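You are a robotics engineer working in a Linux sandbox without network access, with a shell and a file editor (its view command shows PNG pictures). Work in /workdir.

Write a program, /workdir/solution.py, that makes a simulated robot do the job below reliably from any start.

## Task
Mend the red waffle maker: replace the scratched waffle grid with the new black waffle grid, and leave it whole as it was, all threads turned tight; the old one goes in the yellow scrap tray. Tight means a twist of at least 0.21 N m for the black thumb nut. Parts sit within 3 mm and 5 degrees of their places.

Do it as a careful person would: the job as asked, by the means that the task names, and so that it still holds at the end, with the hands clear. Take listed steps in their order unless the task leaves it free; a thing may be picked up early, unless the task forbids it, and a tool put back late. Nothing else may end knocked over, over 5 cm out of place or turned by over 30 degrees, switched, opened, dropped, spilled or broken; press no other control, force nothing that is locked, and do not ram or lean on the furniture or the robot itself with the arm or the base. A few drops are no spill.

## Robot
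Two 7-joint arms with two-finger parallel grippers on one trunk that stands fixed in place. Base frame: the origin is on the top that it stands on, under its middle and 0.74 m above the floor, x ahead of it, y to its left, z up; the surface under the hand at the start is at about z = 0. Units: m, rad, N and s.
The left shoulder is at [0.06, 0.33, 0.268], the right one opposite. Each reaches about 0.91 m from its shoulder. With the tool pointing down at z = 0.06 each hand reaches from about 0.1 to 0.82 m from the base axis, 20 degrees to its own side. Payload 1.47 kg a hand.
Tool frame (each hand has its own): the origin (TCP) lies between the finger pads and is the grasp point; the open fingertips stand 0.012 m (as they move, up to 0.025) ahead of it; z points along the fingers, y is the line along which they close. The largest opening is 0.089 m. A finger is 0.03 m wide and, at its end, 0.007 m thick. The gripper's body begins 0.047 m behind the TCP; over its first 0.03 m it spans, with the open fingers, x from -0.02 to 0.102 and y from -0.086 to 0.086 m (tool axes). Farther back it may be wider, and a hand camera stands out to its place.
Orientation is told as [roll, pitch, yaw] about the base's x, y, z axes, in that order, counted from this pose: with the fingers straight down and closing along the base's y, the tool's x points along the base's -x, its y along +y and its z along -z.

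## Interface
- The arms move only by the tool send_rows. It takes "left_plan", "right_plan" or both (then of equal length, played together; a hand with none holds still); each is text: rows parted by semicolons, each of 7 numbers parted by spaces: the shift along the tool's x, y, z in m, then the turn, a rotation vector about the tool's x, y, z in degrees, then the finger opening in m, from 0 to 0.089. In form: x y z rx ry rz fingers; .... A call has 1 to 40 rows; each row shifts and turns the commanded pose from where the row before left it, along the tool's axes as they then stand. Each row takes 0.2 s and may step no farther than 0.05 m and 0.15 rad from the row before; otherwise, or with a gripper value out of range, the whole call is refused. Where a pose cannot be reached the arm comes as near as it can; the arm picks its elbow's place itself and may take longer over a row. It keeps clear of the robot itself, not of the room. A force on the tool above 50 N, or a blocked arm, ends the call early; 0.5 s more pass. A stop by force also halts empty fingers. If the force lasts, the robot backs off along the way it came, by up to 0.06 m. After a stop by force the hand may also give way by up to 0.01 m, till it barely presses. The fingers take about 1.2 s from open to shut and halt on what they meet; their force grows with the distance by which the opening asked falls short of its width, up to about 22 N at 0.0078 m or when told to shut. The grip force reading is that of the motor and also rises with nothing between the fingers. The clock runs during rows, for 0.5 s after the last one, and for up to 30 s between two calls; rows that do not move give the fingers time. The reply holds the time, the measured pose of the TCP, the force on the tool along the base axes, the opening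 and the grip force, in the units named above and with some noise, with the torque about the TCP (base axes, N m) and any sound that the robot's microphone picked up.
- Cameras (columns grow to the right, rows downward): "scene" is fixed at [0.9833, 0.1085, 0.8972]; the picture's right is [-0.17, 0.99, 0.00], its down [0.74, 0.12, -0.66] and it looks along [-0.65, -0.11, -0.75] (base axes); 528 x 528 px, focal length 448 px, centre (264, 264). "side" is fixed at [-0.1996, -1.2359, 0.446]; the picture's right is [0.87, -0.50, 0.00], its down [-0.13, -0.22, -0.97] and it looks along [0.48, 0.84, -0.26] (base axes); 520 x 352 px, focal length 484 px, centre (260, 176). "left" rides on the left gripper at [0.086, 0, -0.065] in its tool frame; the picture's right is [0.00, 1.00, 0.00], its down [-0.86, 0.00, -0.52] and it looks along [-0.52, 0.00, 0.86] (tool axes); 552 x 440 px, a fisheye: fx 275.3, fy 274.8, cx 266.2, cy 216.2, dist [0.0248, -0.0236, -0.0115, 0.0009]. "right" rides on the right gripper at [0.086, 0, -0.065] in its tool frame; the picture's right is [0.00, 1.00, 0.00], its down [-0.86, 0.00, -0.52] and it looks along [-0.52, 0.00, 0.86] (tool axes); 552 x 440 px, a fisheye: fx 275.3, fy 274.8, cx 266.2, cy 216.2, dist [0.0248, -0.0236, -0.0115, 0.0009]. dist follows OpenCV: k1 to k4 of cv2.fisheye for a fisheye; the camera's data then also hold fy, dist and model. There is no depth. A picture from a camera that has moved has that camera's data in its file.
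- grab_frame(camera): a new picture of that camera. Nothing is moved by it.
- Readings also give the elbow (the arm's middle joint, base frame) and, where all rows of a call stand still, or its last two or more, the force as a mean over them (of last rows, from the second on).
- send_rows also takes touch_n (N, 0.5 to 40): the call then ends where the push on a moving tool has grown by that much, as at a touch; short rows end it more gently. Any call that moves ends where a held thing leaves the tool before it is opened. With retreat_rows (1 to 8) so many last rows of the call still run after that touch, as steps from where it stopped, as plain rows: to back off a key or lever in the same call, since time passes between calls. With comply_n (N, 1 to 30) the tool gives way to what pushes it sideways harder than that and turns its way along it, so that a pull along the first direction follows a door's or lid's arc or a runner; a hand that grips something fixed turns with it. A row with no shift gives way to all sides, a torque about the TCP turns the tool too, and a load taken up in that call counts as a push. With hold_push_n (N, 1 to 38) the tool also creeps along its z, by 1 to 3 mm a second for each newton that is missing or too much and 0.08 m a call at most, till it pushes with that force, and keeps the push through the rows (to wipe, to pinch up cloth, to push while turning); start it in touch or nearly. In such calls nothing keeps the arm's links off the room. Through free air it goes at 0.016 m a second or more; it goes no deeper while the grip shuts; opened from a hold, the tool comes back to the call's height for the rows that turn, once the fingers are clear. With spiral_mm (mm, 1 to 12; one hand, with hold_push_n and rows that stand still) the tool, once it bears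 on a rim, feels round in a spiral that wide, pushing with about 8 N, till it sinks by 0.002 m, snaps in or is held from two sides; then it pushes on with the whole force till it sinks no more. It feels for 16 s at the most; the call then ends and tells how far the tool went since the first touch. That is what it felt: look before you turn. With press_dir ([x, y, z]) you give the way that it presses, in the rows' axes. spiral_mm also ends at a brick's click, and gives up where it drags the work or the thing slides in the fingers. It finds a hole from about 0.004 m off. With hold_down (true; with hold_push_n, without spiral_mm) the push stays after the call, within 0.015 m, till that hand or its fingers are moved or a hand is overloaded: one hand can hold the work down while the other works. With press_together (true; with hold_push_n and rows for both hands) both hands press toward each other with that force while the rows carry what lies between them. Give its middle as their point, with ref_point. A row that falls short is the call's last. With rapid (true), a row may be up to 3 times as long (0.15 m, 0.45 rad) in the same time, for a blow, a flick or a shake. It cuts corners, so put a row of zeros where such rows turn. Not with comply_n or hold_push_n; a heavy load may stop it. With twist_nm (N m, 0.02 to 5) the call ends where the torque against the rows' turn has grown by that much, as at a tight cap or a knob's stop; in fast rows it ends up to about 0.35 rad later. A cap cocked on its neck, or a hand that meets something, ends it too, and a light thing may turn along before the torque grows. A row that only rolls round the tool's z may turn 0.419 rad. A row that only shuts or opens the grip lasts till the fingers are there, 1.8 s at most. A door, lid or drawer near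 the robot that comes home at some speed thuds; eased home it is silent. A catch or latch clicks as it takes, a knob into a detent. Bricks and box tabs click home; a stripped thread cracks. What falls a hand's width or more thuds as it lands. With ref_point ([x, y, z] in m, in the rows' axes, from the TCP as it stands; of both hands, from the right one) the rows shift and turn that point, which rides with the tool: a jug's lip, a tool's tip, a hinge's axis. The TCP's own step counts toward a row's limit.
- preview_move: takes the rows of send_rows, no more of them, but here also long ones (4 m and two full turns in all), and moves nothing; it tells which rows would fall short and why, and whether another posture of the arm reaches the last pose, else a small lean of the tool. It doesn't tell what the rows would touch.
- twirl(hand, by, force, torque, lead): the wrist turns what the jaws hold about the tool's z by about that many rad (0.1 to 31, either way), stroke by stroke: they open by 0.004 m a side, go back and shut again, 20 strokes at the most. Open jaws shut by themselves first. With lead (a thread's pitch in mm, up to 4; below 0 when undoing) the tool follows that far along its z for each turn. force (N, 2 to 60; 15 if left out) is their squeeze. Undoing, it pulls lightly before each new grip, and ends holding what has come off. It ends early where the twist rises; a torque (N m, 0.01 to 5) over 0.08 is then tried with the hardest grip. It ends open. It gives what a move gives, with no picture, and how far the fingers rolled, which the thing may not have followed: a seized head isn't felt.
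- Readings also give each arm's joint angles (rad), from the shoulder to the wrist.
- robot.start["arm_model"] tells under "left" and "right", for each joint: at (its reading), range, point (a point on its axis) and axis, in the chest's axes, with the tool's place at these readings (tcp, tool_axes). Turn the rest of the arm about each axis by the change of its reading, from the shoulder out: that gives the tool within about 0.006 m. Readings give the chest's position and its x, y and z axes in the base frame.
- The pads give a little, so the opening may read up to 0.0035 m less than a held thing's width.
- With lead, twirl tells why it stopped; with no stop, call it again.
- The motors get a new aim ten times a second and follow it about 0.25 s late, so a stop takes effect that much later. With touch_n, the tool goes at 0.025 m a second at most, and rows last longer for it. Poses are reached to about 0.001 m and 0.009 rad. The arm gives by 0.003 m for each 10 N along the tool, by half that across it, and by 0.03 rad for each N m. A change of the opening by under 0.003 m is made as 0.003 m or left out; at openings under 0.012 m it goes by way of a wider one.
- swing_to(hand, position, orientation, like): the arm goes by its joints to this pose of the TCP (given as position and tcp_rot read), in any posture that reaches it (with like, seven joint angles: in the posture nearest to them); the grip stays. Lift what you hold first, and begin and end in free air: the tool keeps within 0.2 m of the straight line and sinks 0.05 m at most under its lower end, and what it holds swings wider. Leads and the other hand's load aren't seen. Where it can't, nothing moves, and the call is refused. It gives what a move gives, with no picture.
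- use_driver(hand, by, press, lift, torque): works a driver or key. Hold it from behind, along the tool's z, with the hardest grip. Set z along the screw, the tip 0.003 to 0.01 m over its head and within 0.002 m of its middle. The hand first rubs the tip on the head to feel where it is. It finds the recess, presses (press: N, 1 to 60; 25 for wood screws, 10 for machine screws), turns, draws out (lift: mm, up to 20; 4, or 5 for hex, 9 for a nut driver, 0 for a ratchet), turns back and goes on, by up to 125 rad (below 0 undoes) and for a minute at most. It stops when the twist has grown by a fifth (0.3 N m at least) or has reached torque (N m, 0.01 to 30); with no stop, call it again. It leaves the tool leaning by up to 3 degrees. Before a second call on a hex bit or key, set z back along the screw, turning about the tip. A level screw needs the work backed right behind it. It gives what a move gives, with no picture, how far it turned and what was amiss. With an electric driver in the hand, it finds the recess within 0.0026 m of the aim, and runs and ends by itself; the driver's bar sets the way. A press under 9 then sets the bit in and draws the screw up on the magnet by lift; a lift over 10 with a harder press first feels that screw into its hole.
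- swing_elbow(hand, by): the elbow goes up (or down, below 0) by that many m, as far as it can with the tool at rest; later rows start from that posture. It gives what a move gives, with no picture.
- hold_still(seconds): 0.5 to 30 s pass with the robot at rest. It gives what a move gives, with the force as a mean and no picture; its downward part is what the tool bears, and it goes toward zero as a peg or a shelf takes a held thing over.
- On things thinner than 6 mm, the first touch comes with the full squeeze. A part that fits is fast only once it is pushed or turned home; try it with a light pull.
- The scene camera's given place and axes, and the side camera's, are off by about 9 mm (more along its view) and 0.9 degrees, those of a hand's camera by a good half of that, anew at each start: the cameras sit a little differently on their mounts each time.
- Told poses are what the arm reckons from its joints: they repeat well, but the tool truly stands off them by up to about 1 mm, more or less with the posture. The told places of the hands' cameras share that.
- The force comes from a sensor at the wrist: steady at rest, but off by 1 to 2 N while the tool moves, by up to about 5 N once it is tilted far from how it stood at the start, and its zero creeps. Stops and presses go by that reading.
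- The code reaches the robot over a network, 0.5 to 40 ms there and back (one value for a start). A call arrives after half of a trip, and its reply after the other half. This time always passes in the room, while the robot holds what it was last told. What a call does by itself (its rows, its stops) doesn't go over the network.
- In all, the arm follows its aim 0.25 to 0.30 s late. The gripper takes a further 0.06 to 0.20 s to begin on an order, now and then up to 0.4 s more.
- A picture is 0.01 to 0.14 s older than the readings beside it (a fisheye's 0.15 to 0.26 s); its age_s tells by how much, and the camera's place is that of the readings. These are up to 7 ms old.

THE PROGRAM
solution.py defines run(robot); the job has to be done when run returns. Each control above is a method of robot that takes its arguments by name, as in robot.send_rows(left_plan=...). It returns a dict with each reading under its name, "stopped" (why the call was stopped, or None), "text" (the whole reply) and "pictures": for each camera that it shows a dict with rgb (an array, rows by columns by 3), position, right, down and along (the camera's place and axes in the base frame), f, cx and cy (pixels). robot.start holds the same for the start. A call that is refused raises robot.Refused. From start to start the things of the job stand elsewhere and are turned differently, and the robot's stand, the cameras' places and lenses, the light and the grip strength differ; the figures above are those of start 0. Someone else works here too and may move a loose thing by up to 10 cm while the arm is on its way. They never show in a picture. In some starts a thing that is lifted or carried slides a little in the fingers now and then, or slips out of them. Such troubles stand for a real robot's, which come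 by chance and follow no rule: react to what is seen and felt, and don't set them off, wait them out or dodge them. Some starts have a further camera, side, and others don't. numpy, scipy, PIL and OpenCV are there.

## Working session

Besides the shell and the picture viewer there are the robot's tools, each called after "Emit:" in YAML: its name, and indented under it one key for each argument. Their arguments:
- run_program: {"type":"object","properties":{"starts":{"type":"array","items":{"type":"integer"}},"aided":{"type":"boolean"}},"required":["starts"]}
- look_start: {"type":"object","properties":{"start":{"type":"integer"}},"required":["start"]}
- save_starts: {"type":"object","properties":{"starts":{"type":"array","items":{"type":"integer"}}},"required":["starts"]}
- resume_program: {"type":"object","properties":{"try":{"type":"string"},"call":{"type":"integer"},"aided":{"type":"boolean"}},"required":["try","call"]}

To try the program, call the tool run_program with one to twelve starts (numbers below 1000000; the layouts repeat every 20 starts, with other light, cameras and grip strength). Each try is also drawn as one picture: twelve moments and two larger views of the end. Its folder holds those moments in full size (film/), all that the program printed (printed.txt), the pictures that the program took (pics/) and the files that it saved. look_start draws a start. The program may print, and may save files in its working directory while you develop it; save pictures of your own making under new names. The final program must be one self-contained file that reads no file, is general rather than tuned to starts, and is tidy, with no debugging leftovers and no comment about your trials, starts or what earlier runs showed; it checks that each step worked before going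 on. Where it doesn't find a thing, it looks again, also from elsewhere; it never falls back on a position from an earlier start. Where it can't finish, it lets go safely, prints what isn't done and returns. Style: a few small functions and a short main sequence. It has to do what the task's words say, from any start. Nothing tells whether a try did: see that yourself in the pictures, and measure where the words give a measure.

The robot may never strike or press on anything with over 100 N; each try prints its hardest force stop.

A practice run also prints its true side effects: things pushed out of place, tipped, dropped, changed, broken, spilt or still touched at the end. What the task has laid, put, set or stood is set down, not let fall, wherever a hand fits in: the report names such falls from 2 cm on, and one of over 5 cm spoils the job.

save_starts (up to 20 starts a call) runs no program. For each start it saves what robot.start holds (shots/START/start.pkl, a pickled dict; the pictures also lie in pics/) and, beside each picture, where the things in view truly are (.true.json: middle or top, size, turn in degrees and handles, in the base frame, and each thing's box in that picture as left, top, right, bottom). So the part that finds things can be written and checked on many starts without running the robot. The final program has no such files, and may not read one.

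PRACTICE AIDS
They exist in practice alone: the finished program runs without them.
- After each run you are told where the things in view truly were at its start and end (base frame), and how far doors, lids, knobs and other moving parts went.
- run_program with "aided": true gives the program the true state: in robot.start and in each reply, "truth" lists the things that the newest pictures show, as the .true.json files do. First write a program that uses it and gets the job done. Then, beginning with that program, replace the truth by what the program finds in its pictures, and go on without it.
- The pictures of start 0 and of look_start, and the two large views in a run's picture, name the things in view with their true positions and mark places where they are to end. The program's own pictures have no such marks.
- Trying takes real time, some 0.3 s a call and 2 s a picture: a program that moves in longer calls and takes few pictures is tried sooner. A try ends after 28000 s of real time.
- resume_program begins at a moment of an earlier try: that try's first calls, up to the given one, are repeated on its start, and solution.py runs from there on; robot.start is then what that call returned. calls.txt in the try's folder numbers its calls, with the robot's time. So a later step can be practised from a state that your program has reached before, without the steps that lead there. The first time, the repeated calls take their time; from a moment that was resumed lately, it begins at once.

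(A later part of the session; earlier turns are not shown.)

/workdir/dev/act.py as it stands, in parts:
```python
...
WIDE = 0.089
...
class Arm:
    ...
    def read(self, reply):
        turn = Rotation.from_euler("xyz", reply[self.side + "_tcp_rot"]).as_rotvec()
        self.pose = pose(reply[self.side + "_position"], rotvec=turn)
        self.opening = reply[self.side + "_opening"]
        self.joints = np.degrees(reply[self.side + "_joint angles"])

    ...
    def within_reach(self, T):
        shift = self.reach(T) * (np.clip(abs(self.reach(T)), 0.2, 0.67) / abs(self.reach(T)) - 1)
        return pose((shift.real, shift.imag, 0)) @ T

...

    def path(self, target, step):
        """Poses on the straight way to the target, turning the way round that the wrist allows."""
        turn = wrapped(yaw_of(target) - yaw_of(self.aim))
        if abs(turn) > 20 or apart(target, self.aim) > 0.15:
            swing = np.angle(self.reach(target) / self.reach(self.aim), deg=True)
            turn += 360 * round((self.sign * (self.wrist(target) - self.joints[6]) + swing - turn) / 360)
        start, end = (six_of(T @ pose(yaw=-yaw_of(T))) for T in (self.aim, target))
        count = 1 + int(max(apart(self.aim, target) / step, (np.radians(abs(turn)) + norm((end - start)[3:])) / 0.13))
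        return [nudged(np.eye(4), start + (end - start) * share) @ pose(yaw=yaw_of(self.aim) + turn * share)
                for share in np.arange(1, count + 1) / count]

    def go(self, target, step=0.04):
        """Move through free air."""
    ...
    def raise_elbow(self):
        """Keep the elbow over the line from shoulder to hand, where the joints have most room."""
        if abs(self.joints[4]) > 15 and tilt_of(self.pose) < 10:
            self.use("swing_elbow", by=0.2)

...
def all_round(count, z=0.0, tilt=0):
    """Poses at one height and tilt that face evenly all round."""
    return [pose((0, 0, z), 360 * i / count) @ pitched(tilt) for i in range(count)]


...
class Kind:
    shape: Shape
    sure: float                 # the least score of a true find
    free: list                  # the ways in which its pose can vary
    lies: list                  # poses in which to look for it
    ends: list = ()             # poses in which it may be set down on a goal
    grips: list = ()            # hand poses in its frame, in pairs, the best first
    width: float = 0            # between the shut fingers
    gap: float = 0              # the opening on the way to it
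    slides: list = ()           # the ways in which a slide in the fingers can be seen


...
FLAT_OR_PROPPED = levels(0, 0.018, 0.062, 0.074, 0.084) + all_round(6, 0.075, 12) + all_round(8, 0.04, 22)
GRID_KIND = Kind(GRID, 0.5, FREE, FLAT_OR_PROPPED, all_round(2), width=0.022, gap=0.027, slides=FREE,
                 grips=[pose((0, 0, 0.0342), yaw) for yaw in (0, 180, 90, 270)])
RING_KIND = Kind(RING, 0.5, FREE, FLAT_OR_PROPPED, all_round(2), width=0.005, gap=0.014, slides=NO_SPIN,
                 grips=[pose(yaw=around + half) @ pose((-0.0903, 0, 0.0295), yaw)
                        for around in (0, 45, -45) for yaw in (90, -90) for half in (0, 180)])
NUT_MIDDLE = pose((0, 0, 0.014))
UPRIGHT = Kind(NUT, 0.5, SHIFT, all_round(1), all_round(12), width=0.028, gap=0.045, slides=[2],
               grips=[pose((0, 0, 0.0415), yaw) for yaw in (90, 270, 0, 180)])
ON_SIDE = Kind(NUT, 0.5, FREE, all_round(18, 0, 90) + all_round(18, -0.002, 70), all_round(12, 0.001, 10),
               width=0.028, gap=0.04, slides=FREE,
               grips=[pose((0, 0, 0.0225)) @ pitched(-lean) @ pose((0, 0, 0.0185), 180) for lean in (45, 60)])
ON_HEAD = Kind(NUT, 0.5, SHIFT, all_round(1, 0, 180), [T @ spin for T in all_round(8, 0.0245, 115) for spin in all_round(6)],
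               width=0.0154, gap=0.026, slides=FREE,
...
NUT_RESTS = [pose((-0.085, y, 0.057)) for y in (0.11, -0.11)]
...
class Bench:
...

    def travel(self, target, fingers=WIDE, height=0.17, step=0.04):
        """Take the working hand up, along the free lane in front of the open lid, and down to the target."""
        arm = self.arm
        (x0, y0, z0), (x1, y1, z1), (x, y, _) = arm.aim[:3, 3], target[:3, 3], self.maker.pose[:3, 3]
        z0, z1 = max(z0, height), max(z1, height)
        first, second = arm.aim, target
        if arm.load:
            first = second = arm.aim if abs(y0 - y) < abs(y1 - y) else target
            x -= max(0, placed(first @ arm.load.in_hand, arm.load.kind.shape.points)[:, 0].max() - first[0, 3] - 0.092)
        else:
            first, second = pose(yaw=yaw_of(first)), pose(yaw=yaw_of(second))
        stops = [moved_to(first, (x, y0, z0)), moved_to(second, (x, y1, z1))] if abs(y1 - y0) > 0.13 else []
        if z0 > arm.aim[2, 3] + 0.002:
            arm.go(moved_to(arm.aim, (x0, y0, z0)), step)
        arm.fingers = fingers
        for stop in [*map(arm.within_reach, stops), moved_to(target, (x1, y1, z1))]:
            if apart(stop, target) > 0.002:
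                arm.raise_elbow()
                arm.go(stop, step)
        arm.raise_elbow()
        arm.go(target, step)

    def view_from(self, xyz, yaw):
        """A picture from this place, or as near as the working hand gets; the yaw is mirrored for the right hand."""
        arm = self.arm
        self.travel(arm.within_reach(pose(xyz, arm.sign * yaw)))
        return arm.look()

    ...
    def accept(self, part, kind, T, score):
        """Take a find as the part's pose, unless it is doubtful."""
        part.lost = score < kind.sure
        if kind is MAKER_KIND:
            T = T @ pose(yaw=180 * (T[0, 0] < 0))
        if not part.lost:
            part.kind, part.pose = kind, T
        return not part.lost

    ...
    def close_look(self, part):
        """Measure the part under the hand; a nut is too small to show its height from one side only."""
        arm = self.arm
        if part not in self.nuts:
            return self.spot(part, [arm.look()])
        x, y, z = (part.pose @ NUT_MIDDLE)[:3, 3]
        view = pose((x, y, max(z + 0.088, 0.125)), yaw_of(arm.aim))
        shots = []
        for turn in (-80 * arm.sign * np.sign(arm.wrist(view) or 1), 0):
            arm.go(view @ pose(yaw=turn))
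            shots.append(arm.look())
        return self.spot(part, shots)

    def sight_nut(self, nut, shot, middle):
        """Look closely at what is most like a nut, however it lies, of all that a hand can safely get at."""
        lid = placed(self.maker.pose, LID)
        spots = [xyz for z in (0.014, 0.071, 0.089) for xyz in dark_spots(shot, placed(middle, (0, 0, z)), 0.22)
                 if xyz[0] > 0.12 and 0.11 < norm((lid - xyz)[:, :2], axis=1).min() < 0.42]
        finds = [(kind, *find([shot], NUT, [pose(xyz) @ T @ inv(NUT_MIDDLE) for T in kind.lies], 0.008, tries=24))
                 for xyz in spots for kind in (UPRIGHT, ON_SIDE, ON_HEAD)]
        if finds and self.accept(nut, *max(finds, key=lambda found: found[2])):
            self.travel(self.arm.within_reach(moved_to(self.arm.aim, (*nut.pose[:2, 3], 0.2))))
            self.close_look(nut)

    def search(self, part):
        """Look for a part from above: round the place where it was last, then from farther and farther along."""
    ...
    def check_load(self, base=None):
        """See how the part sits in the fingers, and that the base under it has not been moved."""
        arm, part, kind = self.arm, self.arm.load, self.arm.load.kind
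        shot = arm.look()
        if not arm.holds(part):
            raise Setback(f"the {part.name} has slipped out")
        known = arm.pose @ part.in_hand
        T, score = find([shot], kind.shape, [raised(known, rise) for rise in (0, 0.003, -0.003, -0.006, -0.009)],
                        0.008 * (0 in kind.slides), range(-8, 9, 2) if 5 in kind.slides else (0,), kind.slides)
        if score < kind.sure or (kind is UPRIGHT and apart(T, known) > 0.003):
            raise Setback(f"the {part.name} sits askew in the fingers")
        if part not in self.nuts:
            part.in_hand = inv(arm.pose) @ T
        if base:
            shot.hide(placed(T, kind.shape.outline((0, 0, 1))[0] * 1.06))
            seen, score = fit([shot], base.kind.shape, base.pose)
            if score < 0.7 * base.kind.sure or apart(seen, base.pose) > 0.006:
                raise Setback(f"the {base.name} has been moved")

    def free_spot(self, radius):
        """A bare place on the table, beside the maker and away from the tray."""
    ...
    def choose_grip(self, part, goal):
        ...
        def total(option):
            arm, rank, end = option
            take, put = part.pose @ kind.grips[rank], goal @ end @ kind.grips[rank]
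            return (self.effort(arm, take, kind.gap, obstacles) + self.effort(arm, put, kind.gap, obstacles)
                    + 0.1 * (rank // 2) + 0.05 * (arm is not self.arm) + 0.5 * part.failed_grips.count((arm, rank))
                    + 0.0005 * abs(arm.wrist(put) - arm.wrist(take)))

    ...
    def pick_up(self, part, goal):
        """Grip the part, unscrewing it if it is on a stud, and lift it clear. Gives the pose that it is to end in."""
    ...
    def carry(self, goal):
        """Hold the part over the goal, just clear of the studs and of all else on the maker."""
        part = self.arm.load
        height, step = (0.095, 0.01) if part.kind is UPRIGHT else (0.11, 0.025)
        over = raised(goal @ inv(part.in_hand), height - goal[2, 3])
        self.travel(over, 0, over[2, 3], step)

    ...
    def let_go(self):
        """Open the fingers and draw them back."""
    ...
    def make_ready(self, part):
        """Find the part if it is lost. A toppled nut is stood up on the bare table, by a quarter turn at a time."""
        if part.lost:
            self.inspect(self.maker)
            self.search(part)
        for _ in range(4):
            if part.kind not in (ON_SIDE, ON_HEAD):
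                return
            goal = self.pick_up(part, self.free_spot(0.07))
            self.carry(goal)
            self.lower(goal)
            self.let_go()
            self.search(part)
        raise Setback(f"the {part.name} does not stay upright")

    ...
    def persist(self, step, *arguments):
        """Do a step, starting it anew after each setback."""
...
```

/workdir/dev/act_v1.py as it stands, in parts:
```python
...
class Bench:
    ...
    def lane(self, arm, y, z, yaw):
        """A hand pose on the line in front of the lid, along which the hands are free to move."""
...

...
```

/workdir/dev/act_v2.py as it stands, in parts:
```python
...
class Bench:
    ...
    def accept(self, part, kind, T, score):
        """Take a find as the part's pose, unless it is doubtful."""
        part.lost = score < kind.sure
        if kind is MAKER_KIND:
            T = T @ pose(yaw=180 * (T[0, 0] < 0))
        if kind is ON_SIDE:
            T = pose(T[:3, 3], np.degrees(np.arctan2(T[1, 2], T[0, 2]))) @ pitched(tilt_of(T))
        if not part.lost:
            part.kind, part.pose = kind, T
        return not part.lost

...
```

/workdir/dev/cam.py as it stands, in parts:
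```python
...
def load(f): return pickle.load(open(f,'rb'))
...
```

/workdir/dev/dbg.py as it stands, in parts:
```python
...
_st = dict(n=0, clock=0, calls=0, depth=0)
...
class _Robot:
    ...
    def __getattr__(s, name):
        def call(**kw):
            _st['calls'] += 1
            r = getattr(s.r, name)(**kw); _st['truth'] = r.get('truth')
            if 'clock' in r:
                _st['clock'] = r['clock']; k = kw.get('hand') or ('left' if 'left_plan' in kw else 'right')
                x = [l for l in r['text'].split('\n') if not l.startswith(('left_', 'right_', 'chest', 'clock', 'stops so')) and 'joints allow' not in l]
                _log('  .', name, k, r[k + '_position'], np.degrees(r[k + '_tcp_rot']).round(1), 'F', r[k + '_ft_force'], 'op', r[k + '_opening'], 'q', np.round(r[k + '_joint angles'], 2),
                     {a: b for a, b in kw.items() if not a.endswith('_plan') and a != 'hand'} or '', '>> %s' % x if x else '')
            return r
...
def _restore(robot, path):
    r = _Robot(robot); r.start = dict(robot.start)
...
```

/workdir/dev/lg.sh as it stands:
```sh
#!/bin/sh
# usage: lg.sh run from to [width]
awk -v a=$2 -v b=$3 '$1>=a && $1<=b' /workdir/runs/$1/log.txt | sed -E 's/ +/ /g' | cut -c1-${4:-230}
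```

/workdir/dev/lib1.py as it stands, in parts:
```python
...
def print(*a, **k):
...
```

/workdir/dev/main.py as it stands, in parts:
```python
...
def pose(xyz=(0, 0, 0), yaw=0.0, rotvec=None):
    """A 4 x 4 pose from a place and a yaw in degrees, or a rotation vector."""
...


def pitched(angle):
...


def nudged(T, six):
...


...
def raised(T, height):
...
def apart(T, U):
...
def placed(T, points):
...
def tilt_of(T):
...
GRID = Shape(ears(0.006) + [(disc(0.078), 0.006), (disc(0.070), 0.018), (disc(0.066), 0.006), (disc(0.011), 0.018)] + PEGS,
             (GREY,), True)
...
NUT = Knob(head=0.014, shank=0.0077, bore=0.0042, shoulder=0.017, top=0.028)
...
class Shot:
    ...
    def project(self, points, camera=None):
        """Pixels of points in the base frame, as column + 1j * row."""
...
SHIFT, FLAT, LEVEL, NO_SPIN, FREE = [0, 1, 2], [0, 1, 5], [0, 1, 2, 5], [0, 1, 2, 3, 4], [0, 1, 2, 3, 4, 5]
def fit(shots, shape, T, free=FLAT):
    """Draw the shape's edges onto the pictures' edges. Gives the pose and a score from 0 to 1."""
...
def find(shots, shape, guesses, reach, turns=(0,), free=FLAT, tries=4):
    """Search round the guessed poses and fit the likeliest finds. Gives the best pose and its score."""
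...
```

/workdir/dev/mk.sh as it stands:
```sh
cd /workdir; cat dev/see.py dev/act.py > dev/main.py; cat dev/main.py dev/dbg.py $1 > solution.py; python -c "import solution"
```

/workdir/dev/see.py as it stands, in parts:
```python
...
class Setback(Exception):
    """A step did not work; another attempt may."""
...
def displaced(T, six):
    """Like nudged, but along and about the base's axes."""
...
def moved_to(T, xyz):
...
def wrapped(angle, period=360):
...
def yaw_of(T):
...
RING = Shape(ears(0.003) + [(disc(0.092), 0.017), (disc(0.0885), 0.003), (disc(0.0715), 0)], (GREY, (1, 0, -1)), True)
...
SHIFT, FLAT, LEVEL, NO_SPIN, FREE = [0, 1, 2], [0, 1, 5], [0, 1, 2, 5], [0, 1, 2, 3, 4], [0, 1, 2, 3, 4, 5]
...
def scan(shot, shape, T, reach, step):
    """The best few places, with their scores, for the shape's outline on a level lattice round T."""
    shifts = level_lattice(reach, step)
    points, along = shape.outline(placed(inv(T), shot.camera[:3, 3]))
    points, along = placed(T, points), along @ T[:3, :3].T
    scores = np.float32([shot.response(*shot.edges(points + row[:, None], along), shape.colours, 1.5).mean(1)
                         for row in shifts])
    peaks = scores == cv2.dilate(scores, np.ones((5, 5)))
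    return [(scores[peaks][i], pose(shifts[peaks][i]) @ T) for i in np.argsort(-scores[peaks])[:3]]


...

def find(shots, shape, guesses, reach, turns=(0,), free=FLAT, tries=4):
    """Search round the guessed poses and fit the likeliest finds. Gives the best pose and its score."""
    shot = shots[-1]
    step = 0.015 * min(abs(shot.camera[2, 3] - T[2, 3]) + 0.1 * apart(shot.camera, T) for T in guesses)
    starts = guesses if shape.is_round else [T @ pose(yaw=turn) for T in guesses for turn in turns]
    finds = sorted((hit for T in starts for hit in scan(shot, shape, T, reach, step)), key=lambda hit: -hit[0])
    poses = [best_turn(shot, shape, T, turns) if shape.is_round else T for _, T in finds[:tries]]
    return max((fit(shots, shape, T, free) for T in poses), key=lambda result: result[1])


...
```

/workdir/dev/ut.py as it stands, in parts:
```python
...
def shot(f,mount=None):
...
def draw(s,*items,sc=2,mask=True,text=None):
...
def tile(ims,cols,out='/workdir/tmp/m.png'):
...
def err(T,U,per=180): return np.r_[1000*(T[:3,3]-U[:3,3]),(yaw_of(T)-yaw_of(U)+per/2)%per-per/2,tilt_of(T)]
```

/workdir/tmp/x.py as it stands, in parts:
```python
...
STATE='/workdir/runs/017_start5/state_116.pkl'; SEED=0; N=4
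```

```bash
cd /workdir && for d in runs/020_*; do echo -n "$d "; grep -A8 "PIC.*checkload" $d/log.txt | grep -E "find (NUT|GRID|RING) \(p...\)" | sed -E 's/.*find (.).*> (0\...).*/\1\2/' | tr '\n' ' '; echo -n " | min others:"; for k in MAKER TRAY GRID RING "NUT .p... p"; do echo -n " $(awk '$1>62' $d/log.txt | grep -E "find $k" | sed -E 's/.*> (0\...).*/\1/' | sort -n | head -1)"; done; echo; done; cat > tmp/v.py <<'E'
import sys; sys.path.insert(0,'dev')
from ut import *
ims=[]
for r,i in ((9,75),(9,76),(9,86)):
    s=shot(glob.glob('runs/020_start%d/p%03d*'%(r,i))[0])
    T=s.hand@pose((0,0,-.0415)); 
    for fr in ([2],SHIFT,FREE): U,sc=fit([s],NUT,T,fr); print(i,err(U,T),sc)
    p=s.project(placed(T,(0,0,.014)))
    im=draw(s,(NUT,T),sc=4)[::-1,::-1]; x,y=int(p.real*4),int(p.imag*4)
    ims.append(im[y-220:y+220,x-276:x+276][::-1,::-1])
s=shot(glob.glob('runs/020_start18/p045*')[0]); T=s.hand@pose((0,0,-.0342))
U,sc=find([s],GRID,[raised(T,r) for r in (0,.003,-.003,-.006,-.009)],.008,range(-44,45,2),FREE); print(err(U,T),sc); ims.append(draw(s,(GRID,U),sc=1))
tile(ims,2)
E
python tmp/v.py
```

```text
runs/020_start10 N0.68 N0.74 N0.69 N0.70 R0.77 R0.76 G0.77 G0.78 G0.78 G0.81 R0.80 R0.78 R0.81 N0.83 N0.81 N0.66 N0.58  | min others: 0.66 0.89 0.74 0.62 0.65
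runs/020_start11 N0.57 N0.71 N0.60 N0.71 R0.75 R0.81 G0.77 G0.73 G0.70 G0.77 G0.73 R0.80 R0.75 N0.84 N0.84 N0.69 N0.60 N0.63  | min others: 0.66 0.67 0.70 0.65 0.63
runs/020_start12 N0.51 N0.79 N0.70 N0.74 R0.78 R0.83 G0.76 G0.77 G0.73 G0.77 R0.84 R0.81 N0.85 N0.81 N0.71 N0.71 N0.70  | min others: 0.66 0.85 0.73 0.63 0.70
runs/020_start13 N0.55 N0.79 N0.62 N0.66 R0.77 R0.79 G0.79 G0.79 G0.75 G0.68 R0.80 R0.81 N0.77 N0.74 N0.73 N0.61  | min others: 0.65 0.87 0.68 0.65 0.64
runs/020_start15 N0.64 N0.77 N0.67 N0.73 R0.78 R0.79 G0.71 G0.74 G0.76 G0.76 R0.80 R0.78 N0.80 N0.75 N0.75 N0.67  | min others: 0.67 0.87 0.71 0.62 0.73
runs/020_start16 N0.55 N0.75 N0.68 N0.68 R0.77 R0.80 G0.73 G0.74 G0.78 G0.79 R0.80 R0.75 N0.78 N0.76 N0.72 N0.66 N0.68  | min others: 0.67 0.89 0.73 0.63 0.68
runs/020_start17 N0.55 N0.72 N0.60 N0.64 R0.74 R0.80 G0.78 G0.78 G0.78 G0.79 R0.82 R0.76 N0.82 N0.80 N0.77 N0.72  | min others: 0.66 0.88 0.74 0.65 0.67
runs/020_start18 N0.70 N0.83 N0.66 N0.68 R0.77 R0.80 G0.74 G0.23 G0.75 G0.78 G0.74 G0.72 R0.81 R0.76 R0.78 N0.81 N0.82 N0.76 N0.73  | min others: 0.69 0.89 0.23 0.62 0.70
runs/020_start4 N0.66 N0.76 N0.59 N0.68 R0.78 R0.82 G0.77 G0.80 G0.78 G0.80 R0.81 R0.79 N0.76 N0.71 N0.68 N0.59  | min others: 0.64 0.87 0.75 0.61 0.70
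runs/020_start6 N0.60 N0.69 N0.66 N0.70 R0.76 R0.79 G0.74 G0.75 G0.78 G0.74 R0.76 R0.73 N0.72 N0.63 N0.71 N0.54  | min others: 0.66 0.89 0.74 0.57 0.64
runs/020_start8 N0.78 N0.68 N0.66 N0.79 R0.73 R0.81 G0.77 G0.79 G0.77 G0.77 R0.81 R0.78 N0.62 N0.64 N0.75 N0.74  | min others: 0.65 0.87 0.75 0.68 0.70
runs/020_start9 N0.65 N0.82 N0.58 N0.66 R0.77 R0.82 G0.78 G0.76 G0.76 G0.71 R0.81 R0.76 N0.83 N0.81 N0.63 N0.48 N0.58 N0.37 N0.64 N0.59  | min others: 0.66 0.84 0.71 0.65 0.66
75 [ 0.    0.   -0.53  0.    0.11] 0.6432308448244372
75 [-0.22 -1.01 -1.48  0.    0.11] 0.6719423540265855
75 [-0.2  -0.95 -1.06 -0.01  1.03] 0.6710604116979997
76 [ 0.    0.   -0.08  0.    0.11] 0.4886349460412098
76 [ 0.06 -0.65 -0.74  0.    0.11] 0.510000502299091
76 [ 0.08 -0.77  0.05 -0.    2.06] 0.5357464111742392
86 [ 0.    0.   -0.04  0.    0.11] 0.542186964097148
86 [-0.12 -0.08 -0.1   0.    0.11] 0.5559894155430456
86 [-0.1  -0.16  0.07 -0.01  0.6 ] 0.5650239520275456
[ 4.64  0.56 -5.46 22.79  2.37] 0.2935136165935953
```

View /workdir/tmp/m.png

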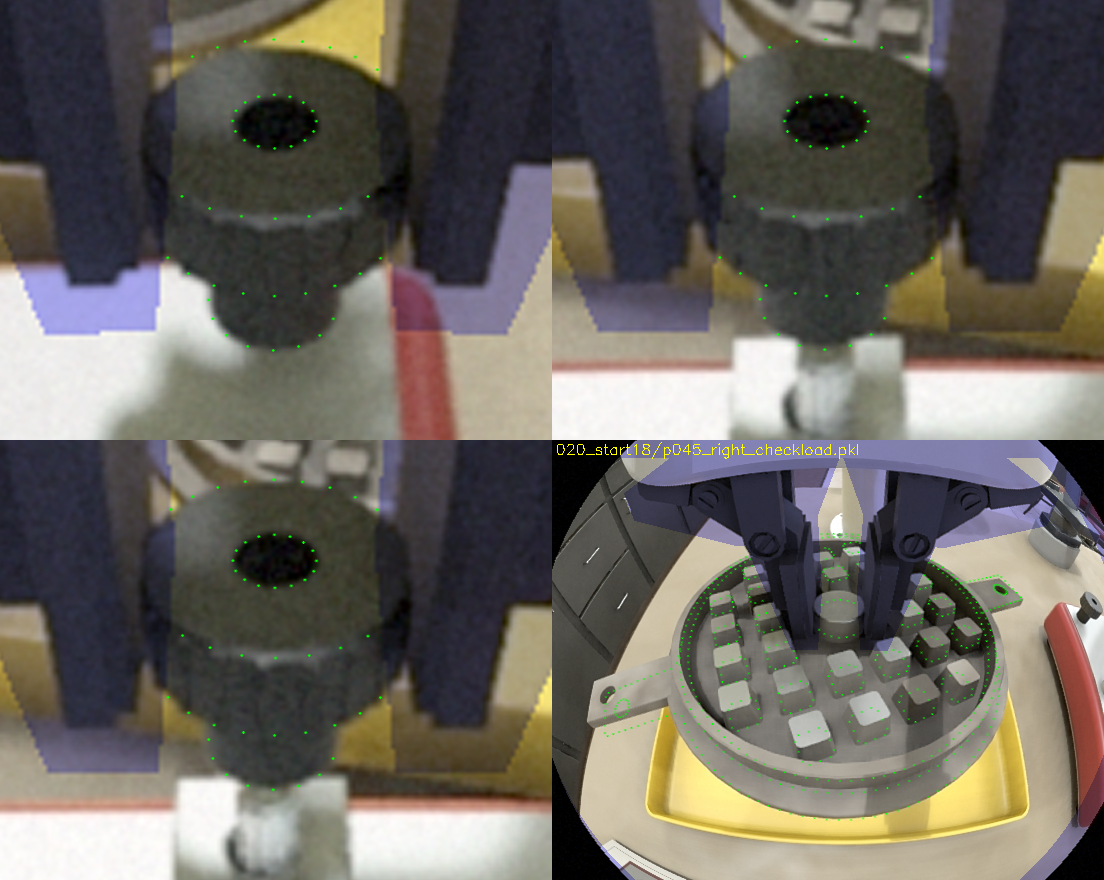

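```bash
cd /workdir && cat > tmp/v.py <<'E'
import sys; sys.path.insert(0,'dev')
from ut import *
rng=np.random.default_rng(0)
R=[];P={k:[] for k in ('t8','t15','t30','z4','x4','x2')}
for f in sorted(glob.glob('runs/020_*/p*checkload*')+glob.glob('runs/017_*/p*checkload*')):
    s=shot(f)
    if abs(s.picture['opening']-.028)>.002: continue
    T=s.hand@pose((0,0,-.0415))
    def ev(T):
        U,sc=fit([s],NUT,T,FREE); return [sc,1000*apart(U,T),tilt_of(inv(T)@U),*(1000*(inv(T)@U)[:3,3])]
    R.append(ev(T))
    tip=s.hand@pose((0,0,-.02)); g=rng.choice([-1,1])
    for k in P:
        v=g*float(k[1:]); D=pitched(v) if k[0]=='t' else pose((v/1000*(k[0]=='x'),0,v/1000*(k[0]=='z')))
        P[k].append(ev(tip@D@inv(tip)@T))
R=np.array(R); print(len(R)); print(np.percentile(R,[0,5,50,95,100],axis=0))
for k,v in P.items():
    v=np.array(v); print(k,np.percentile(v[:,:3],[5,50,95],axis=0).T.ravel(),'passes',((v[:,0]>.4)&(v[:,1]<3)&(v[:,2]<5)).mean())
s=shot(glob.glob('runs/020_start18/p045*')[0]); T=s.hand@pose((0,0,-.0342)); tip=s.hand@pose((0,0,-.02))
t=time.time();U,sc=find([s],GRID,[raised(tip@pitched(a)@inv(tip)@T,r) for a in range(-12,13,4) for r in (0,.003,-.003,-.006)],.008,range(-44,45,2),FREE); print(err(U,T),sc,time.time()-t)
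E
python tmp/v.py
```

```text
119
[[ 0.54  0.2   0.05 -1.76 -0.68 -2.77]
 [ 0.64  0.49  0.17 -0.66 -0.34 -2.2 ]
 [ 0.76  1.38  0.99  0.62  0.12 -0.95]
 [ 0.85  2.69  2.22  1.78  0.48  0.58]
 [ 0.87  3.77  3.81  2.56  0.95  2.04]]
t8 [0.64 0.76 0.85 1.87 3.14 4.96 5.58 7.22 9.13] passes 0.025210084033613446
t15 [ 0.61  0.76  0.85  3.85  5.41  7.07 11.96 14.04 15.72] passes 0.0
t30 [ 0.09  0.27  0.36  1.72  9.39 21.81  0.64  2.8   8.59] passes 0.0
z4 [0.4  0.76 0.85 2.56 4.2  9.85 0.22 0.96 3.65] passes 0.13445378151260504
x4 [0.54 0.75 0.85 2.81 3.94 5.8  0.26 1.06 4.17] passes 0.14285714285714285
x2 [0.65 0.76 0.85 1.16 2.3  3.94 0.19 1.04 2.37] passes 0.7478991596638656
[ 5.46  0.34 -0.9  22.25  9.99] 0.6635889371729848 0.21717214584350586
```

```bash
cd /workdir && cat > tmp/ed.py <<'E'
class F:
    def __init__(s,p): s.p=p; s.t=open(p).read()
    def rep(s,a,b,n=1):
        assert s.t.count(a)==n,(s.t.count(a),a); s.t=s.t.replace(a,b)
    def between(s,a,b,new):
        i=s.t.index(a); j=s.t.index(b,i); s.t=s.t[:i]+new+s.t[j:]
    def save(s): open(s.p,'w').write(s.t)
E
python - <<'E'
import sys; sys.path.insert(0,'tmp')
from ed import F
f=F('dev/act.py')
f.rep('''    def path(self, target, step):''','''    def within_turn(self, T, other):
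        """T, turned by as little as keeps the wrist in its range on the way between it and the other pose."""
        wrist = self.wrist(other) + wrapped(self.wrist(T) - self.wrist(other))
        return displaced(T, np.radians([0, 0, 0, 0, 0, self.sign * (np.clip(wrist, -165, 165) - wrist)]))

    def path(self, target, step):''')
f.between('    def travel(','    def view_from(','''    def lane(self, start, end):
        """The stops on the way past the open lid; a load goes past it turned as it is on the maker."""
        arm, (x, y, _) = self.arm, self.maker.pose[:3, 3]
        if abs(start[1, 3] - end[1, 3]) < 0.13:
            return []
        if not arm.load:
            return [arm.within_reach(pose((x, *T[1:3, 3]), yaw_of(T))) for T in (start, end)]
        near = min(start, end, key=lambda T: abs(T[1, 3] - y))
        x -= max(0, placed(near @ arm.load.in_hand, arm.load.kind.shape.points)[:, 0].max() - near[0, 3] - 0.092)
        return [arm.within_turn(arm.within_reach(moved_to(near, (x, *T[1:3, 3]))), near) for T in (start, end)]

    def travel(self, target, fingers=WIDE, height=0.17, step=0.04):
        """Take the working hand up, along the free lane in front of the lid, and down to the target."""
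        arm = self.arm
        start, end = (raised(T, max(0, height - T[2, 3])) for T in (arm.aim, target))
        if apart(start, arm.aim) > 0.002:
            arm.go(start, step)
        arm.fingers = fingers
        for stop in [T for T in (*self.lane(start, end), end) if apart(T, target) > 0.002] + [target]:
            arm.raise_elbow()
            arm.go(stop, step)

''')
f.between('        known = arm.pose @ part.in_hand\n','        if part not in self.nuts:\n            part.in_hand','''        known, tips = arm.pose @ part.in_hand, arm.pose @ pose((0, 0, -0.02))
        free, turns = (NO_SPIN, (0,)) if kind is RING_KIND else (FREE, range(-44, 45, 2))
        slid = [raised(tips @ pitched(tilt) @ inv(tips) @ known, rise)
                for tilt in range(-12, 13, 4) for rise in (0.003, 0, -0.003, -0.006, -0.009)]
        T, score = max(fit([shot], kind.shape, known, free), find([shot], kind.shape, slid, 0.008, turns, free), key=last)
        if score < 0.9 * kind.sure or (kind is UPRIGHT and (apart(T, known) > 0.005 or tilt_of(T) > 6)):
            raise Setback(f"the {part.name} sits askew in the fingers")
''')
f.rep("    slides: list = ()           # the ways in which a slide in the fingers can be seen\n","")
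f.rep(" slides=FREE,","",3); f.rep(" slides=NO_SPIN,",""); f.rep(" slides=[2],","")
f.rep("key=last)","key=by_score)")
f.rep("key=lambda found: found[2]","key=by_score")
f.save()
f=F('dev/see.py')
f.rep("key=lambda result: result[1]","key=by_score")
f.rep("def find(shots,",'''def by_score(found):
    return found[-1]


def find(shots,''')
f.rep("return [(scores[peaks][i], pose(shifts[peaks][i]) @ T) for","return [(pose(shifts[peaks][i]) @ T, scores[peaks][i]) for")
f.rep("key=lambda hit: -hit[0])","key=by_score, reverse=True)")
f.rep("else T for _, T in finds","else T for T, _ in finds")
f.save()
E
sh dev/mk.sh
cat > tmp/v.py <<'E'
import sys,re; sys.path.insert(0,'dev')
from ut import *
R=[];G=[]
for d in sorted(glob.glob('runs/020_*')):
  log=open(d+'/log.txt').read()
  for f in sorted(glob.glob(d+'/p*checkload*')):
    s=shot(f); n=f.split('/')[-1][:4]
    m=re.search(r'find (\w+) \(%s\) \(<(\S+) (\S+) (\S+) y(\S+) t'%n,log); sh=globals()[m[1]]
    known=pose([float(m[i]) for i in (2,3,4)],float(m[5])) if sh is not NUT else s.hand@pose((0,0,-.0415))
    tips=s.hand@pose((0,0,-.02))
    free, turns = (NO_SPIN, (0,)) if sh is RING else (FREE, range(-44, 45, 2))
    slid = [raised(tips @ pitched(tilt) @ inv(tips) @ known, rise) for tilt in range(-12, 13, 4) for rise in (0.003, 0, -0.003, -0.006, -0.009)]
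    U, sc = max(fit([s], sh, known, free), find([s], sh, slid, 0.008, turns, free), key=by_score)
    R.append([[NUT,GRID,RING].index(sh),sc,1000*apart(U,known),tilt_of(U),wrapped(yaw_of(U)-yaw_of(known))])
R=np.array(R)
for k in range(3): print(np.percentile(R[R[:,0]==k],[0,5,50,95,100],axis=0).T[1:])
E
python tmp/v.py
```

```text
[[  0.62   0.68   0.78   0.88   0.89]
 [  0.3    0.61   1.41   2.66   3.91]
 [  0.09   0.24   1.08   2.4    4.51]
 [-44.04 -42.02  -0.03  36.    44.02]]
[[ 0.17  0.7   0.77  0.8   0.81]
 [ 0.01  0.02  0.06  0.38 10.12]
 [ 0.    0.07  0.32  0.81 11.67]
 [-0.05 -0.05 -0.    0.06 20.17]]
[[ 0.74  0.75  0.79  0.83  0.84]
 [ 0.02  0.03  0.06  0.98  1.58]
 [ 0.23  0.33  1.08  1.96  2.9 ]
 [-0.09 -0.01 -0.    0.13  0.16]]
```

```bash
cd /workdir && cat > tmp/x4.py <<'E'

def run(robot):
    b=_restore(robot,STATE); nut=b.nuts[0]; rng=np.random.default_rng(SEED)
    for k in range(N):
        try:
            g=b.pick_up(nut,b.maker.pose@pose((XS[k],.11,0.07))); b.carry(g)
            b.arm.go(nudged(b.arm.aim,np.r_[0,0,0,rng.normal(0,.08,2),0])); b.let_go()
            r=robot.grab_frame(camera='left'); print(k,[(t['centre'],t['yaw'],t['tilt']) for t in r['truth'] if 'nut' in t['name']],_st['calls'])
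            b.persist(b.move,nut,b.maker,NUT_RESTS[0]); print('  ok',_st['calls'])
        except Exception as e: print('FAIL',_tb.format_exc()[-200:]); break
E
cp tmp/x4.py tmp/x.py; echo "STATE='/workdir/runs/017_start5/state_116.pkl'; SEED=1; N=5; XS=[-.06,-.04,-.02,-.08,-.003]" >> tmp/x.py; sh dev/mk.sh tmp/x.py
```

```text
(no output)
```

Emit:
resume_program:
  try: "017_start5"
  call: 116
  aided: true

```text
start 5: the program ran to its end; ended at 728 s after 219 calls; force stops 0; side effects: none; picture: runs/021_start5/film.png
truly, at the start (base frame, m): black waffle grid middle [0.334, 0.229, 0.009], turned -111.0 degrees; batter drip ring middle [0.365, -0.1, 0.077], turned -90.0 degrees; black thumb nut middle [0.365, 0.01, 0.085], turned -90.0 degrees; black thumb nut middle [0.365, -0.21, 0.085], turned -90.0 degrees; scratched waffle grid middle [0.365, -0.1, 0.071], turned -90.0 degrees; scrap top [0.345, -0.457, 0.004], turned -69.0 degrees; red waffle maker lid middle [0.52, -0.1, 0.206], turned to 112.0 degrees (shut 0.0, open 112.0); waffle maker leaflet middle [0.615, -0.444, 0.133], turned -91.0 degrees; red waffle maker middle [0.37, -0.1, 0.055], turned -90.0 degrees; yellow scrap tray middle [0.345, -0.457, 0.015], turned -69.0 degrees
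truly, at the end (base frame, m): black waffle grid middle [0.334, 0.229, 0.009], turned -111.0 degrees; batter drip ring middle [0.365, -0.1, 0.077], turned -90.0 degrees; black thumb nut middle [0.158, 0.055, 0.014], turned -54.0 degrees; black thumb nut middle [0.365, -0.21, 0.085], turned -90.0 degrees; scratched waffle grid middle [0.365, -0.1, 0.071], turned -90.0 degrees; scrap top [0.345, -0.457, 0.004], turned -69.0 degrees; chocolate chip pan middle [0.295, 0.623, 0.03], turned -90.0 degrees; strawberry pan middle [0.295, 0.531, 0.03], turned -90.0 degrees; blueberry pan middle [0.295, 0.715, 0.03], turned -90.0 degrees; topping lid middle [0.44, 0.531, 0.013], turned -90.0 degrees; yellow scrap tray middle [0.345, -0.457, 0.015], turned -69.0 degrees; waffle maker leaflet middle [0.615, -0.444, 0.133], turned -91.0 degrees; topping cooler leaflet middle [0.634, 0.84, 0.133], turned -90.0 degrees
truly, parts that move: red waffle maker lid turns from 0 (shut) to 112 (open) degrees: 112 at the start, 112 to 112 on the way, 112 at the end
0 [([0.158, 0.055, 0.014], -54.0, 90), ([0.365, -0.21, 0.085], -90.0, 0)] 20
FAIL    ~^^^^^^^^^^^^^^^
  File "solution.py", line 775, in reach_for
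    raise Setback(f"the fingers do not get round the {part.name}")
<run_path>.Setback: the fingers do not get round the left thumb nut
```

```bash
cd /workdir && grep -E "SETBACK|find NUT \(p... p|choose_grip ->|lower ->|free_spot ->|touch_n|leant" runs/021_start5/log.txt | sed -E 's/ +/ /g' | cut -c1-210 | sed -n 4,22p; cat > tmp/v.py <<'E'
import sys; sys.path.insert(0,'dev')
from ut import *
fs=sorted(glob.glob('runs/021_start5/p*closelook*'))[4:6]
tile([draw(shot(f),sc=1) for f in fs],2)
E
python tmp/v.py
```

```text
 33 382.2 find NUT (p006 p007) (<0.1693 0.0630 0.0153 y-147.7 t89.6> 0.6987) 0.2s
 42 395.9 free_spot -> <0.5496 0.1711 0.0000 y0.1 t0.0>
 42 395.9 choose_grip -> (left 1 <0.0000 0.0000 0.0010 y-60.0 t10.0>)
 52 416.2 find NUT (p010 p011) (<0.1693 0.0632 0.0152 y-151.9 t90.6> 0.7236) 0.1s
 54 421.1 . send_rows left [0.1414, 0.0371, 0.0418] [ 9.6 -30.3 31.5] F [-2.1, -0.2, -1.5] op 0.04 q [ 1.15 0.16 0.38 2.49 -0.5 1. -0.63] {'touch_n': 3} 
 54 421.1 SETBACK the fingers do not get round the left thumb nut
 68 445.4 free_spot -> <0.5496 0.1711 0.0000 y0.1 t0.0>
 68 445.4 choose_grip -> (right 1 <0.0000 0.0000 0.0010 y30.0 t10.0>)
 82 473.3 find NUT (p014 p015) (<0.1696 0.0631 0.0154 y-149.0 t90.2> 0.6592) 0.1s
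 84 478.2 . send_rows right [0.1401, 0.0393, 0.0418] [ 5.8 -29.8 32.9] F [0.0, 0.1, 0.6] op 0.0404 q [ 1.24 0.04 0.1 2.69 -1.7 0.28 -0.76] {'touch_n': 3} 
 84 478.2 SETBACK the fingers do not get round the left thumb nut
 98 502.9 free_spot -> <0.5496 0.1711 0.0000 y0.1 t0.0>
 98 502.9 choose_grip -> (left 1 <0.0000 0.0000 0.0010 y-60.0 t10.0>)
 109 525.1 find NUT (p018 p019) (<0.1695 0.0634 0.0152 y-145.0 t90.7> 0.7011) 0.1s
 111 530.2 . send_rows left [0.1383, 0.04, 0.0424] [ 1.3 -30.5 35.4] F [-1.7, -0.6, -1.6] op 0.0396 q [ 1.09 0.09 0.47 2.57 -0.58 0.92 -0.5 ] {'touch_n': 3} 
 111 530.2 SETBACK the fingers do not get round the left thumb nut
 125 555.0 free_spot -> <0.5496 0.1711 0.0000 y0.1 t0.0>
 125 555.0 choose_grip -> (right 1 <0.0000 0.0000 0.0010 y30.0 t10.0>)
 136 576.2 SETBACK the right hand does not get there
```

View /workdir/tmp/m.png

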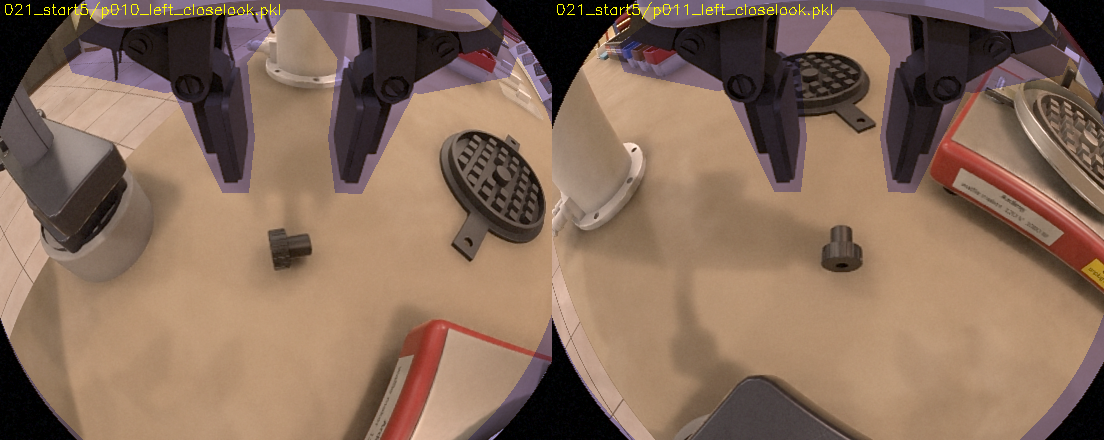

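```bash
cd /workdir && dev/lg.sh 021_start5 54 54 400 | grep send | cut -c140-; python - <<'E'
import sys; sys.path.insert(0,'tmp')
from ed import F
f=F('dev/act.py')
f.between('ON_SIDE = Kind','ON_HEAD = Kind','''ON_SIDE = Kind(NUT, 0.5, FREE, all_round(18, 0, 90) + all_round(18, -0.002, 70),
               all_round(12, 0.001, 10) + all_round(12, 0.014, 90), width=0.028, gap=0.04,
               grips=[pose((0, 0, 0.0225)) @ pitched(-lean) @ pose((0, 0, 0.0185), 180) for lean in (45, 60, 80)])
''')
f.rep('''        if not part.lost:
            part.kind, part.pose = kind, T
''','''        if kind is ON_SIDE:
            T = pose(T[:3, 3], np.degrees(np.arctan2(T[1, 2], T[0, 2]))) @ pitched(tilt_of(T))
        if not part.lost:
            part.kind, part.pose = kind, T
''')
f.rep("+ 0.0005 * abs(arm.wrist(put) - arm.wrist(take)))","+ 0.0005 * abs(arm.wrist(put) - arm.wrist(take)) + tilt_of(end) / 120)")
f.rep('''            goal = self.pick_up(part, self.free_spot(0.07))
''','''            goal = self.pick_up(part, self.free_spot(0.07))
            part.failed_grips.clear()
''')
f.save()
E
sh dev/mk.sh tmp/x.py
```

```text
'touch_n': 3} 
```

Emit:
resume_program:
  try: "017_start5"
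  call: 116
  aided: true

```text
start 5: the program ran to its end; ended at 681 s after 204 calls; force stops 0; side effects: none; picture: runs/022_start5/film.png
truly, at the start (base frame, m): black waffle grid middle [0.334, 0.229, 0.009], turned -111.0 degrees; batter drip ring middle [0.365, -0.1, 0.077], turned -90.0 degrees; black thumb nut middle [0.365, 0.01, 0.085], turned -90.0 degrees; black thumb nut middle [0.365, -0.21, 0.085], turned -90.0 degrees; scratched waffle grid middle [0.365, -0.1, 0.071], turned -90.0 degrees; scrap top [0.345, -0.457, 0.004], turned -69.0 degrees; red waffle maker lid middle [0.52, -0.1, 0.206], turned to 112.0 degrees (shut 0.0, open 112.0); waffle maker leaflet middle [0.615, -0.444, 0.133], turned -91.0 degrees; red waffle maker middle [0.37, -0.1, 0.055], turned -90.0 degrees; yellow scrap tray middle [0.345, -0.457, 0.015], turned -69.0 degrees
truly, at the end (base frame, m): black waffle grid middle [0.334, 0.229, 0.009], turned -111.0 degrees; batter drip ring middle [0.365, -0.1, 0.077], turned -90.0 degrees; black thumb nut middle [0.291, -0.001, 0.069], turned 148.0 degrees; black thumb nut middle [0.365, -0.21, 0.085], turned -90.0 degrees; scratched waffle grid middle [0.365, -0.1, 0.071], turned -90.0 degrees; scrap top [0.345, -0.457, 0.004], turned -69.0 degrees; chocolate chip pan middle [0.295, 0.623, 0.03], turned -90.0 degrees; strawberry pan middle [0.295, 0.531, 0.03], turned -90.0 degrees; blueberry pan middle [0.295, 0.715, 0.03], turned -90.0 degrees; topping lid middle [0.44, 0.531, 0.013], turned -90.0 degrees; yellow scrap tray middle [0.345, -0.457, 0.015], turned -69.0 degrees; waffle maker leaflet middle [0.615, -0.444, 0.133], turned -91.0 degrees; topping cooler leaflet middle [0.634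, 0.84, 0.133], turned -90.0 degrees
truly, parts that move: red waffle maker lid turns from 0 (shut) to 112 (open) degrees: 112 at the start, 112 to 112 on the way, 112 at the end
0 [([0.291, -0.001, 0.069], 148.0, 70), ([0.365, -0.21, 0.085], -90.0, 0)] 20
FAIL    ~^^^^^^^^^^^^^^^
  File "solution.py", line 777, in reach_for
    raise Setback(f"the fingers do not get round the {part.name}")
<run_path>.Setback: the fingers do not get round the left thumb nut
```

```bash
cd /workdir && grep -E "SETBACK|find NUT \(p... p|choose_grip ->|lower ->|free_spot ->|touch_n|leant" runs/022_start5/log.txt | sed -E 's/ +/ /g' | cut -c1-250 | sed -n 4,20p; dev/lg.sh 021_start5 53 54 400 | grep send; cat > tmp/v.py <<'E'
import sys; sys.path.insert(0,'dev')
from ut import *
fs=sorted(glob.glob('runs/022_start5/p*closelook*'))[4:6]
tile([draw(shot(f),sc=1) for f in fs],2)
E
python tmp/v.py
```

```text
 33 381.1 find NUT (p006 p007) (<0.2988 0.0098 0.0665 y-123.4 t71.5> 0.6904) 0.1s
 42 393.9 free_spot -> <0.5495 0.1707 0.0000 y0.1 t0.0>
 42 393.9 choose_grip -> (left 0 <0.0000 0.0000 0.0010 y-60.0 t10.0>)
 52 412.8 find NUT (p010 p011) (<0.2988 0.0100 0.0655 y-125.5 t71.0> 0.7388) 0.1s
 54 417.0 . send_rows left [0.2781, -0.0174, 0.1013] [ 0.1 -25.9 52.6] F [-1.9, 0.3, -0.8] op 0.04 q [ 1.01 0.17 0.19 2.23 -0.48 1.05 -0.71] {'touch_n': 3} >> ["stopped in row 10 (left hand): the force on the tool changed by as much as was asked; the
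 54 417.0 SETBACK the fingers do not get round the left thumb nut
 67 438.2 free_spot -> <0.5495 0.1707 0.0000 y0.1 t0.0>
 67 438.2 choose_grip -> (left 1 <0.0000 0.0000 0.0010 y-60.0 t10.0>)
 77 456.5 find NUT (p014 p015) (<0.2986 0.0101 0.0655 y-131.5 t70.7> 0.7466) 0.1s
 79 460.5 . send_rows left [0.2831, -0.0111, 0.1013] [ -0.2 -10.9 52.7] F [-1.1, -0.2, -0.4] op 0.0404 q [ 0.72 0.05 0.35 2.38 -0.26 0.81 -0.96] {'touch_n': 3} >> ["stopped in row 11 (left hand): the force on the tool changed by as much as was asked;
 79 460.5 SETBACK the fingers do not get round the left thumb nut
 91 480.6 free_spot -> <0.5495 0.1707 0.0000 y0.1 t0.0>
 91 480.6 choose_grip -> (left 0 <0.0000 0.0000 0.0010 y-60.0 t10.0>)
 101 499.5 find NUT (p018 p019) (<0.2985 0.0101 0.0657 y-127.6 t71.2> 0.7149) 0.1s
 103 503.7 . send_rows left [0.2774, -0.0179, 0.1009] [ -0.1 -26.2 52.7] F [-2.1, 0.1, -0.6] op 0.0404 q [ 0.82 0.18 0.39 2.22 -0.52 1.07 -0.68] {'touch_n': 3} >> ["stopped in row 10 (left hand): the force on the tool changed by as much as was asked;
 103 503.7 SETBACK the fingers do not get round the left thumb nut
 115 523.7 free_spot -> <0.5495 0.1707 0.0000 y0.1 t0.0>
 53 418.1 . send_rows left [0.1337, 0.0271, 0.0603] [ 9.6 -30.3 31.5] F [-1.7, -0.2, -1.7] op 0.04 q [ 1.16 0.13 0.39 2.45 -0.46 1.07 -0.66] 
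 54 421.1 . send_rows left [0.1414, 0.0371, 0.0418] [ 9.6 -30.3 31.5] F [-2.1, -0.2, -1.5] op 0.04 q [ 1.15 0.16 0.38 2.49 -0.5 1. -0.63] {'touch_n': 3} 
```

View /workdir/tmp/m.png

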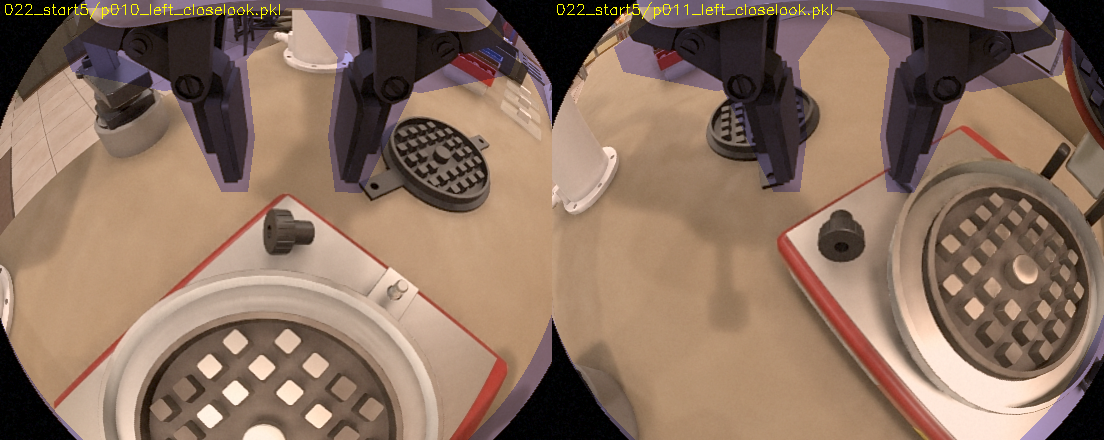

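```bash
cd /workdir && python - <<'E'
import sys; sys.path.insert(0,'tmp')
from ed import F
f=F('dev/act.py')
f.rep('''gap=0.04,
               grips=[pose((0, 0, 0.0225)) @ pitched(-lean) @ pose((0, 0, 0.0185), 180) for lean in (45, 60, 80)])''','''gap=0.036,
               grips=[pose((0, 0, z)) @ pitched(-lean) @ pose((0, 0, 0.0185), yaw)
                      for z, lean, yaw in ((0.0225, 45, 180), (0.0225, 60, 180), (0.0225, 80, 180), (0.014, 90, 90))])''')
f.save()
E
sed -i "s/ and 'joints allow' not in l//" dev/dbg.py; sh dev/mk.sh tmp/x.py
```

```text
(no output)
```

Emit:
resume_program:
  try: "017_start5"
  call: 116
  aided: true

```text
start 5: the program ran to its end; ended at 951 s after 370 calls; force stops 3, the hardest at 68 N; side effects: waffle maker kit leaflet is still touched; picture: runs/023_start5/film.png
truly, at the start (base frame, m): black waffle grid middle [0.334, 0.229, 0.009], turned -111.0 degrees; batter drip ring middle [0.365, -0.1, 0.077], turned -90.0 degrees; black thumb nut middle [0.365, 0.01, 0.085], turned -90.0 degrees; black thumb nut middle [0.365, -0.21, 0.085], turned -90.0 degrees; scratched waffle grid middle [0.365, -0.1, 0.071], turned -90.0 degrees; scrap top [0.345, -0.457, 0.004], turned -69.0 degrees; red waffle maker lid middle [0.52, -0.1, 0.206], turned to 112.0 degrees (shut 0.0, open 112.0); waffle maker leaflet middle [0.615, -0.444, 0.133], turned -91.0 degrees; red waffle maker middle [0.37, -0.1, 0.055], turned -90.0 degrees; yellow scrap tray middle [0.345, -0.457, 0.015], turned -69.0 degrees
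truly, at the end (base frame, m): black waffle grid middle [0.334, 0.229, 0.009], turned -111.0 degrees; batter drip ring middle [0.365, -0.1, 0.077], turned -90.0 degrees; black thumb nut middle [0.658, 0.301, 0.012], turned -175.0 degrees; black thumb nut middle [0.365, -0.21, 0.085], turned -90.0 degrees; scratched waffle grid middle [0.365, -0.1, 0.071], turned -90.0 degrees; scrap top [0.345, -0.457, 0.004], turned -69.0 degrees; waffle maker leaflet middle [0.732, -0.455, 0.162], turned -90.0 degrees; strawberry pan middle [0.295, 0.531, 0.03], turned -90.0 degrees; red waffle maker lid middle [0.52, -0.1, 0.206], turned to 112.0 degrees (shut 0.0, open 112.0); blueberry pan middle [0.295, 0.715, 0.03], turned -90.0 degrees; topping lid middle [0.44, 0.531, 0.013], turned -90.0 degrees; yellow scrap tray middle [0.345, -0.457, 0.015], turned -69.0 degrees; red waffle maker middle [0.37, -0.1, 0.055], turned -90.0 degrees; topping cooler leaflet middle [0.634, 0.84, 0.133], turned -90.0 degrees
truly, parts that move: red waffle maker lid turns from 0 (shut) to 112 (open) degrees: 112 at the start, 112 to 112 on the way, 112 at the end
0 [([0.268, -0.031, 0.071], 132.0, 180), ([0.365, -0.21, 0.085], -90.0, 0)] 20
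FAIL stop, step)
    ~~~~~~^^^^^^^^^^^^
  File "solution.py", line 440, in go
    raise Setback(stopped or f"the {self.side} hand does not get there")
<run_path>.Setback: the right hand does not get there
```

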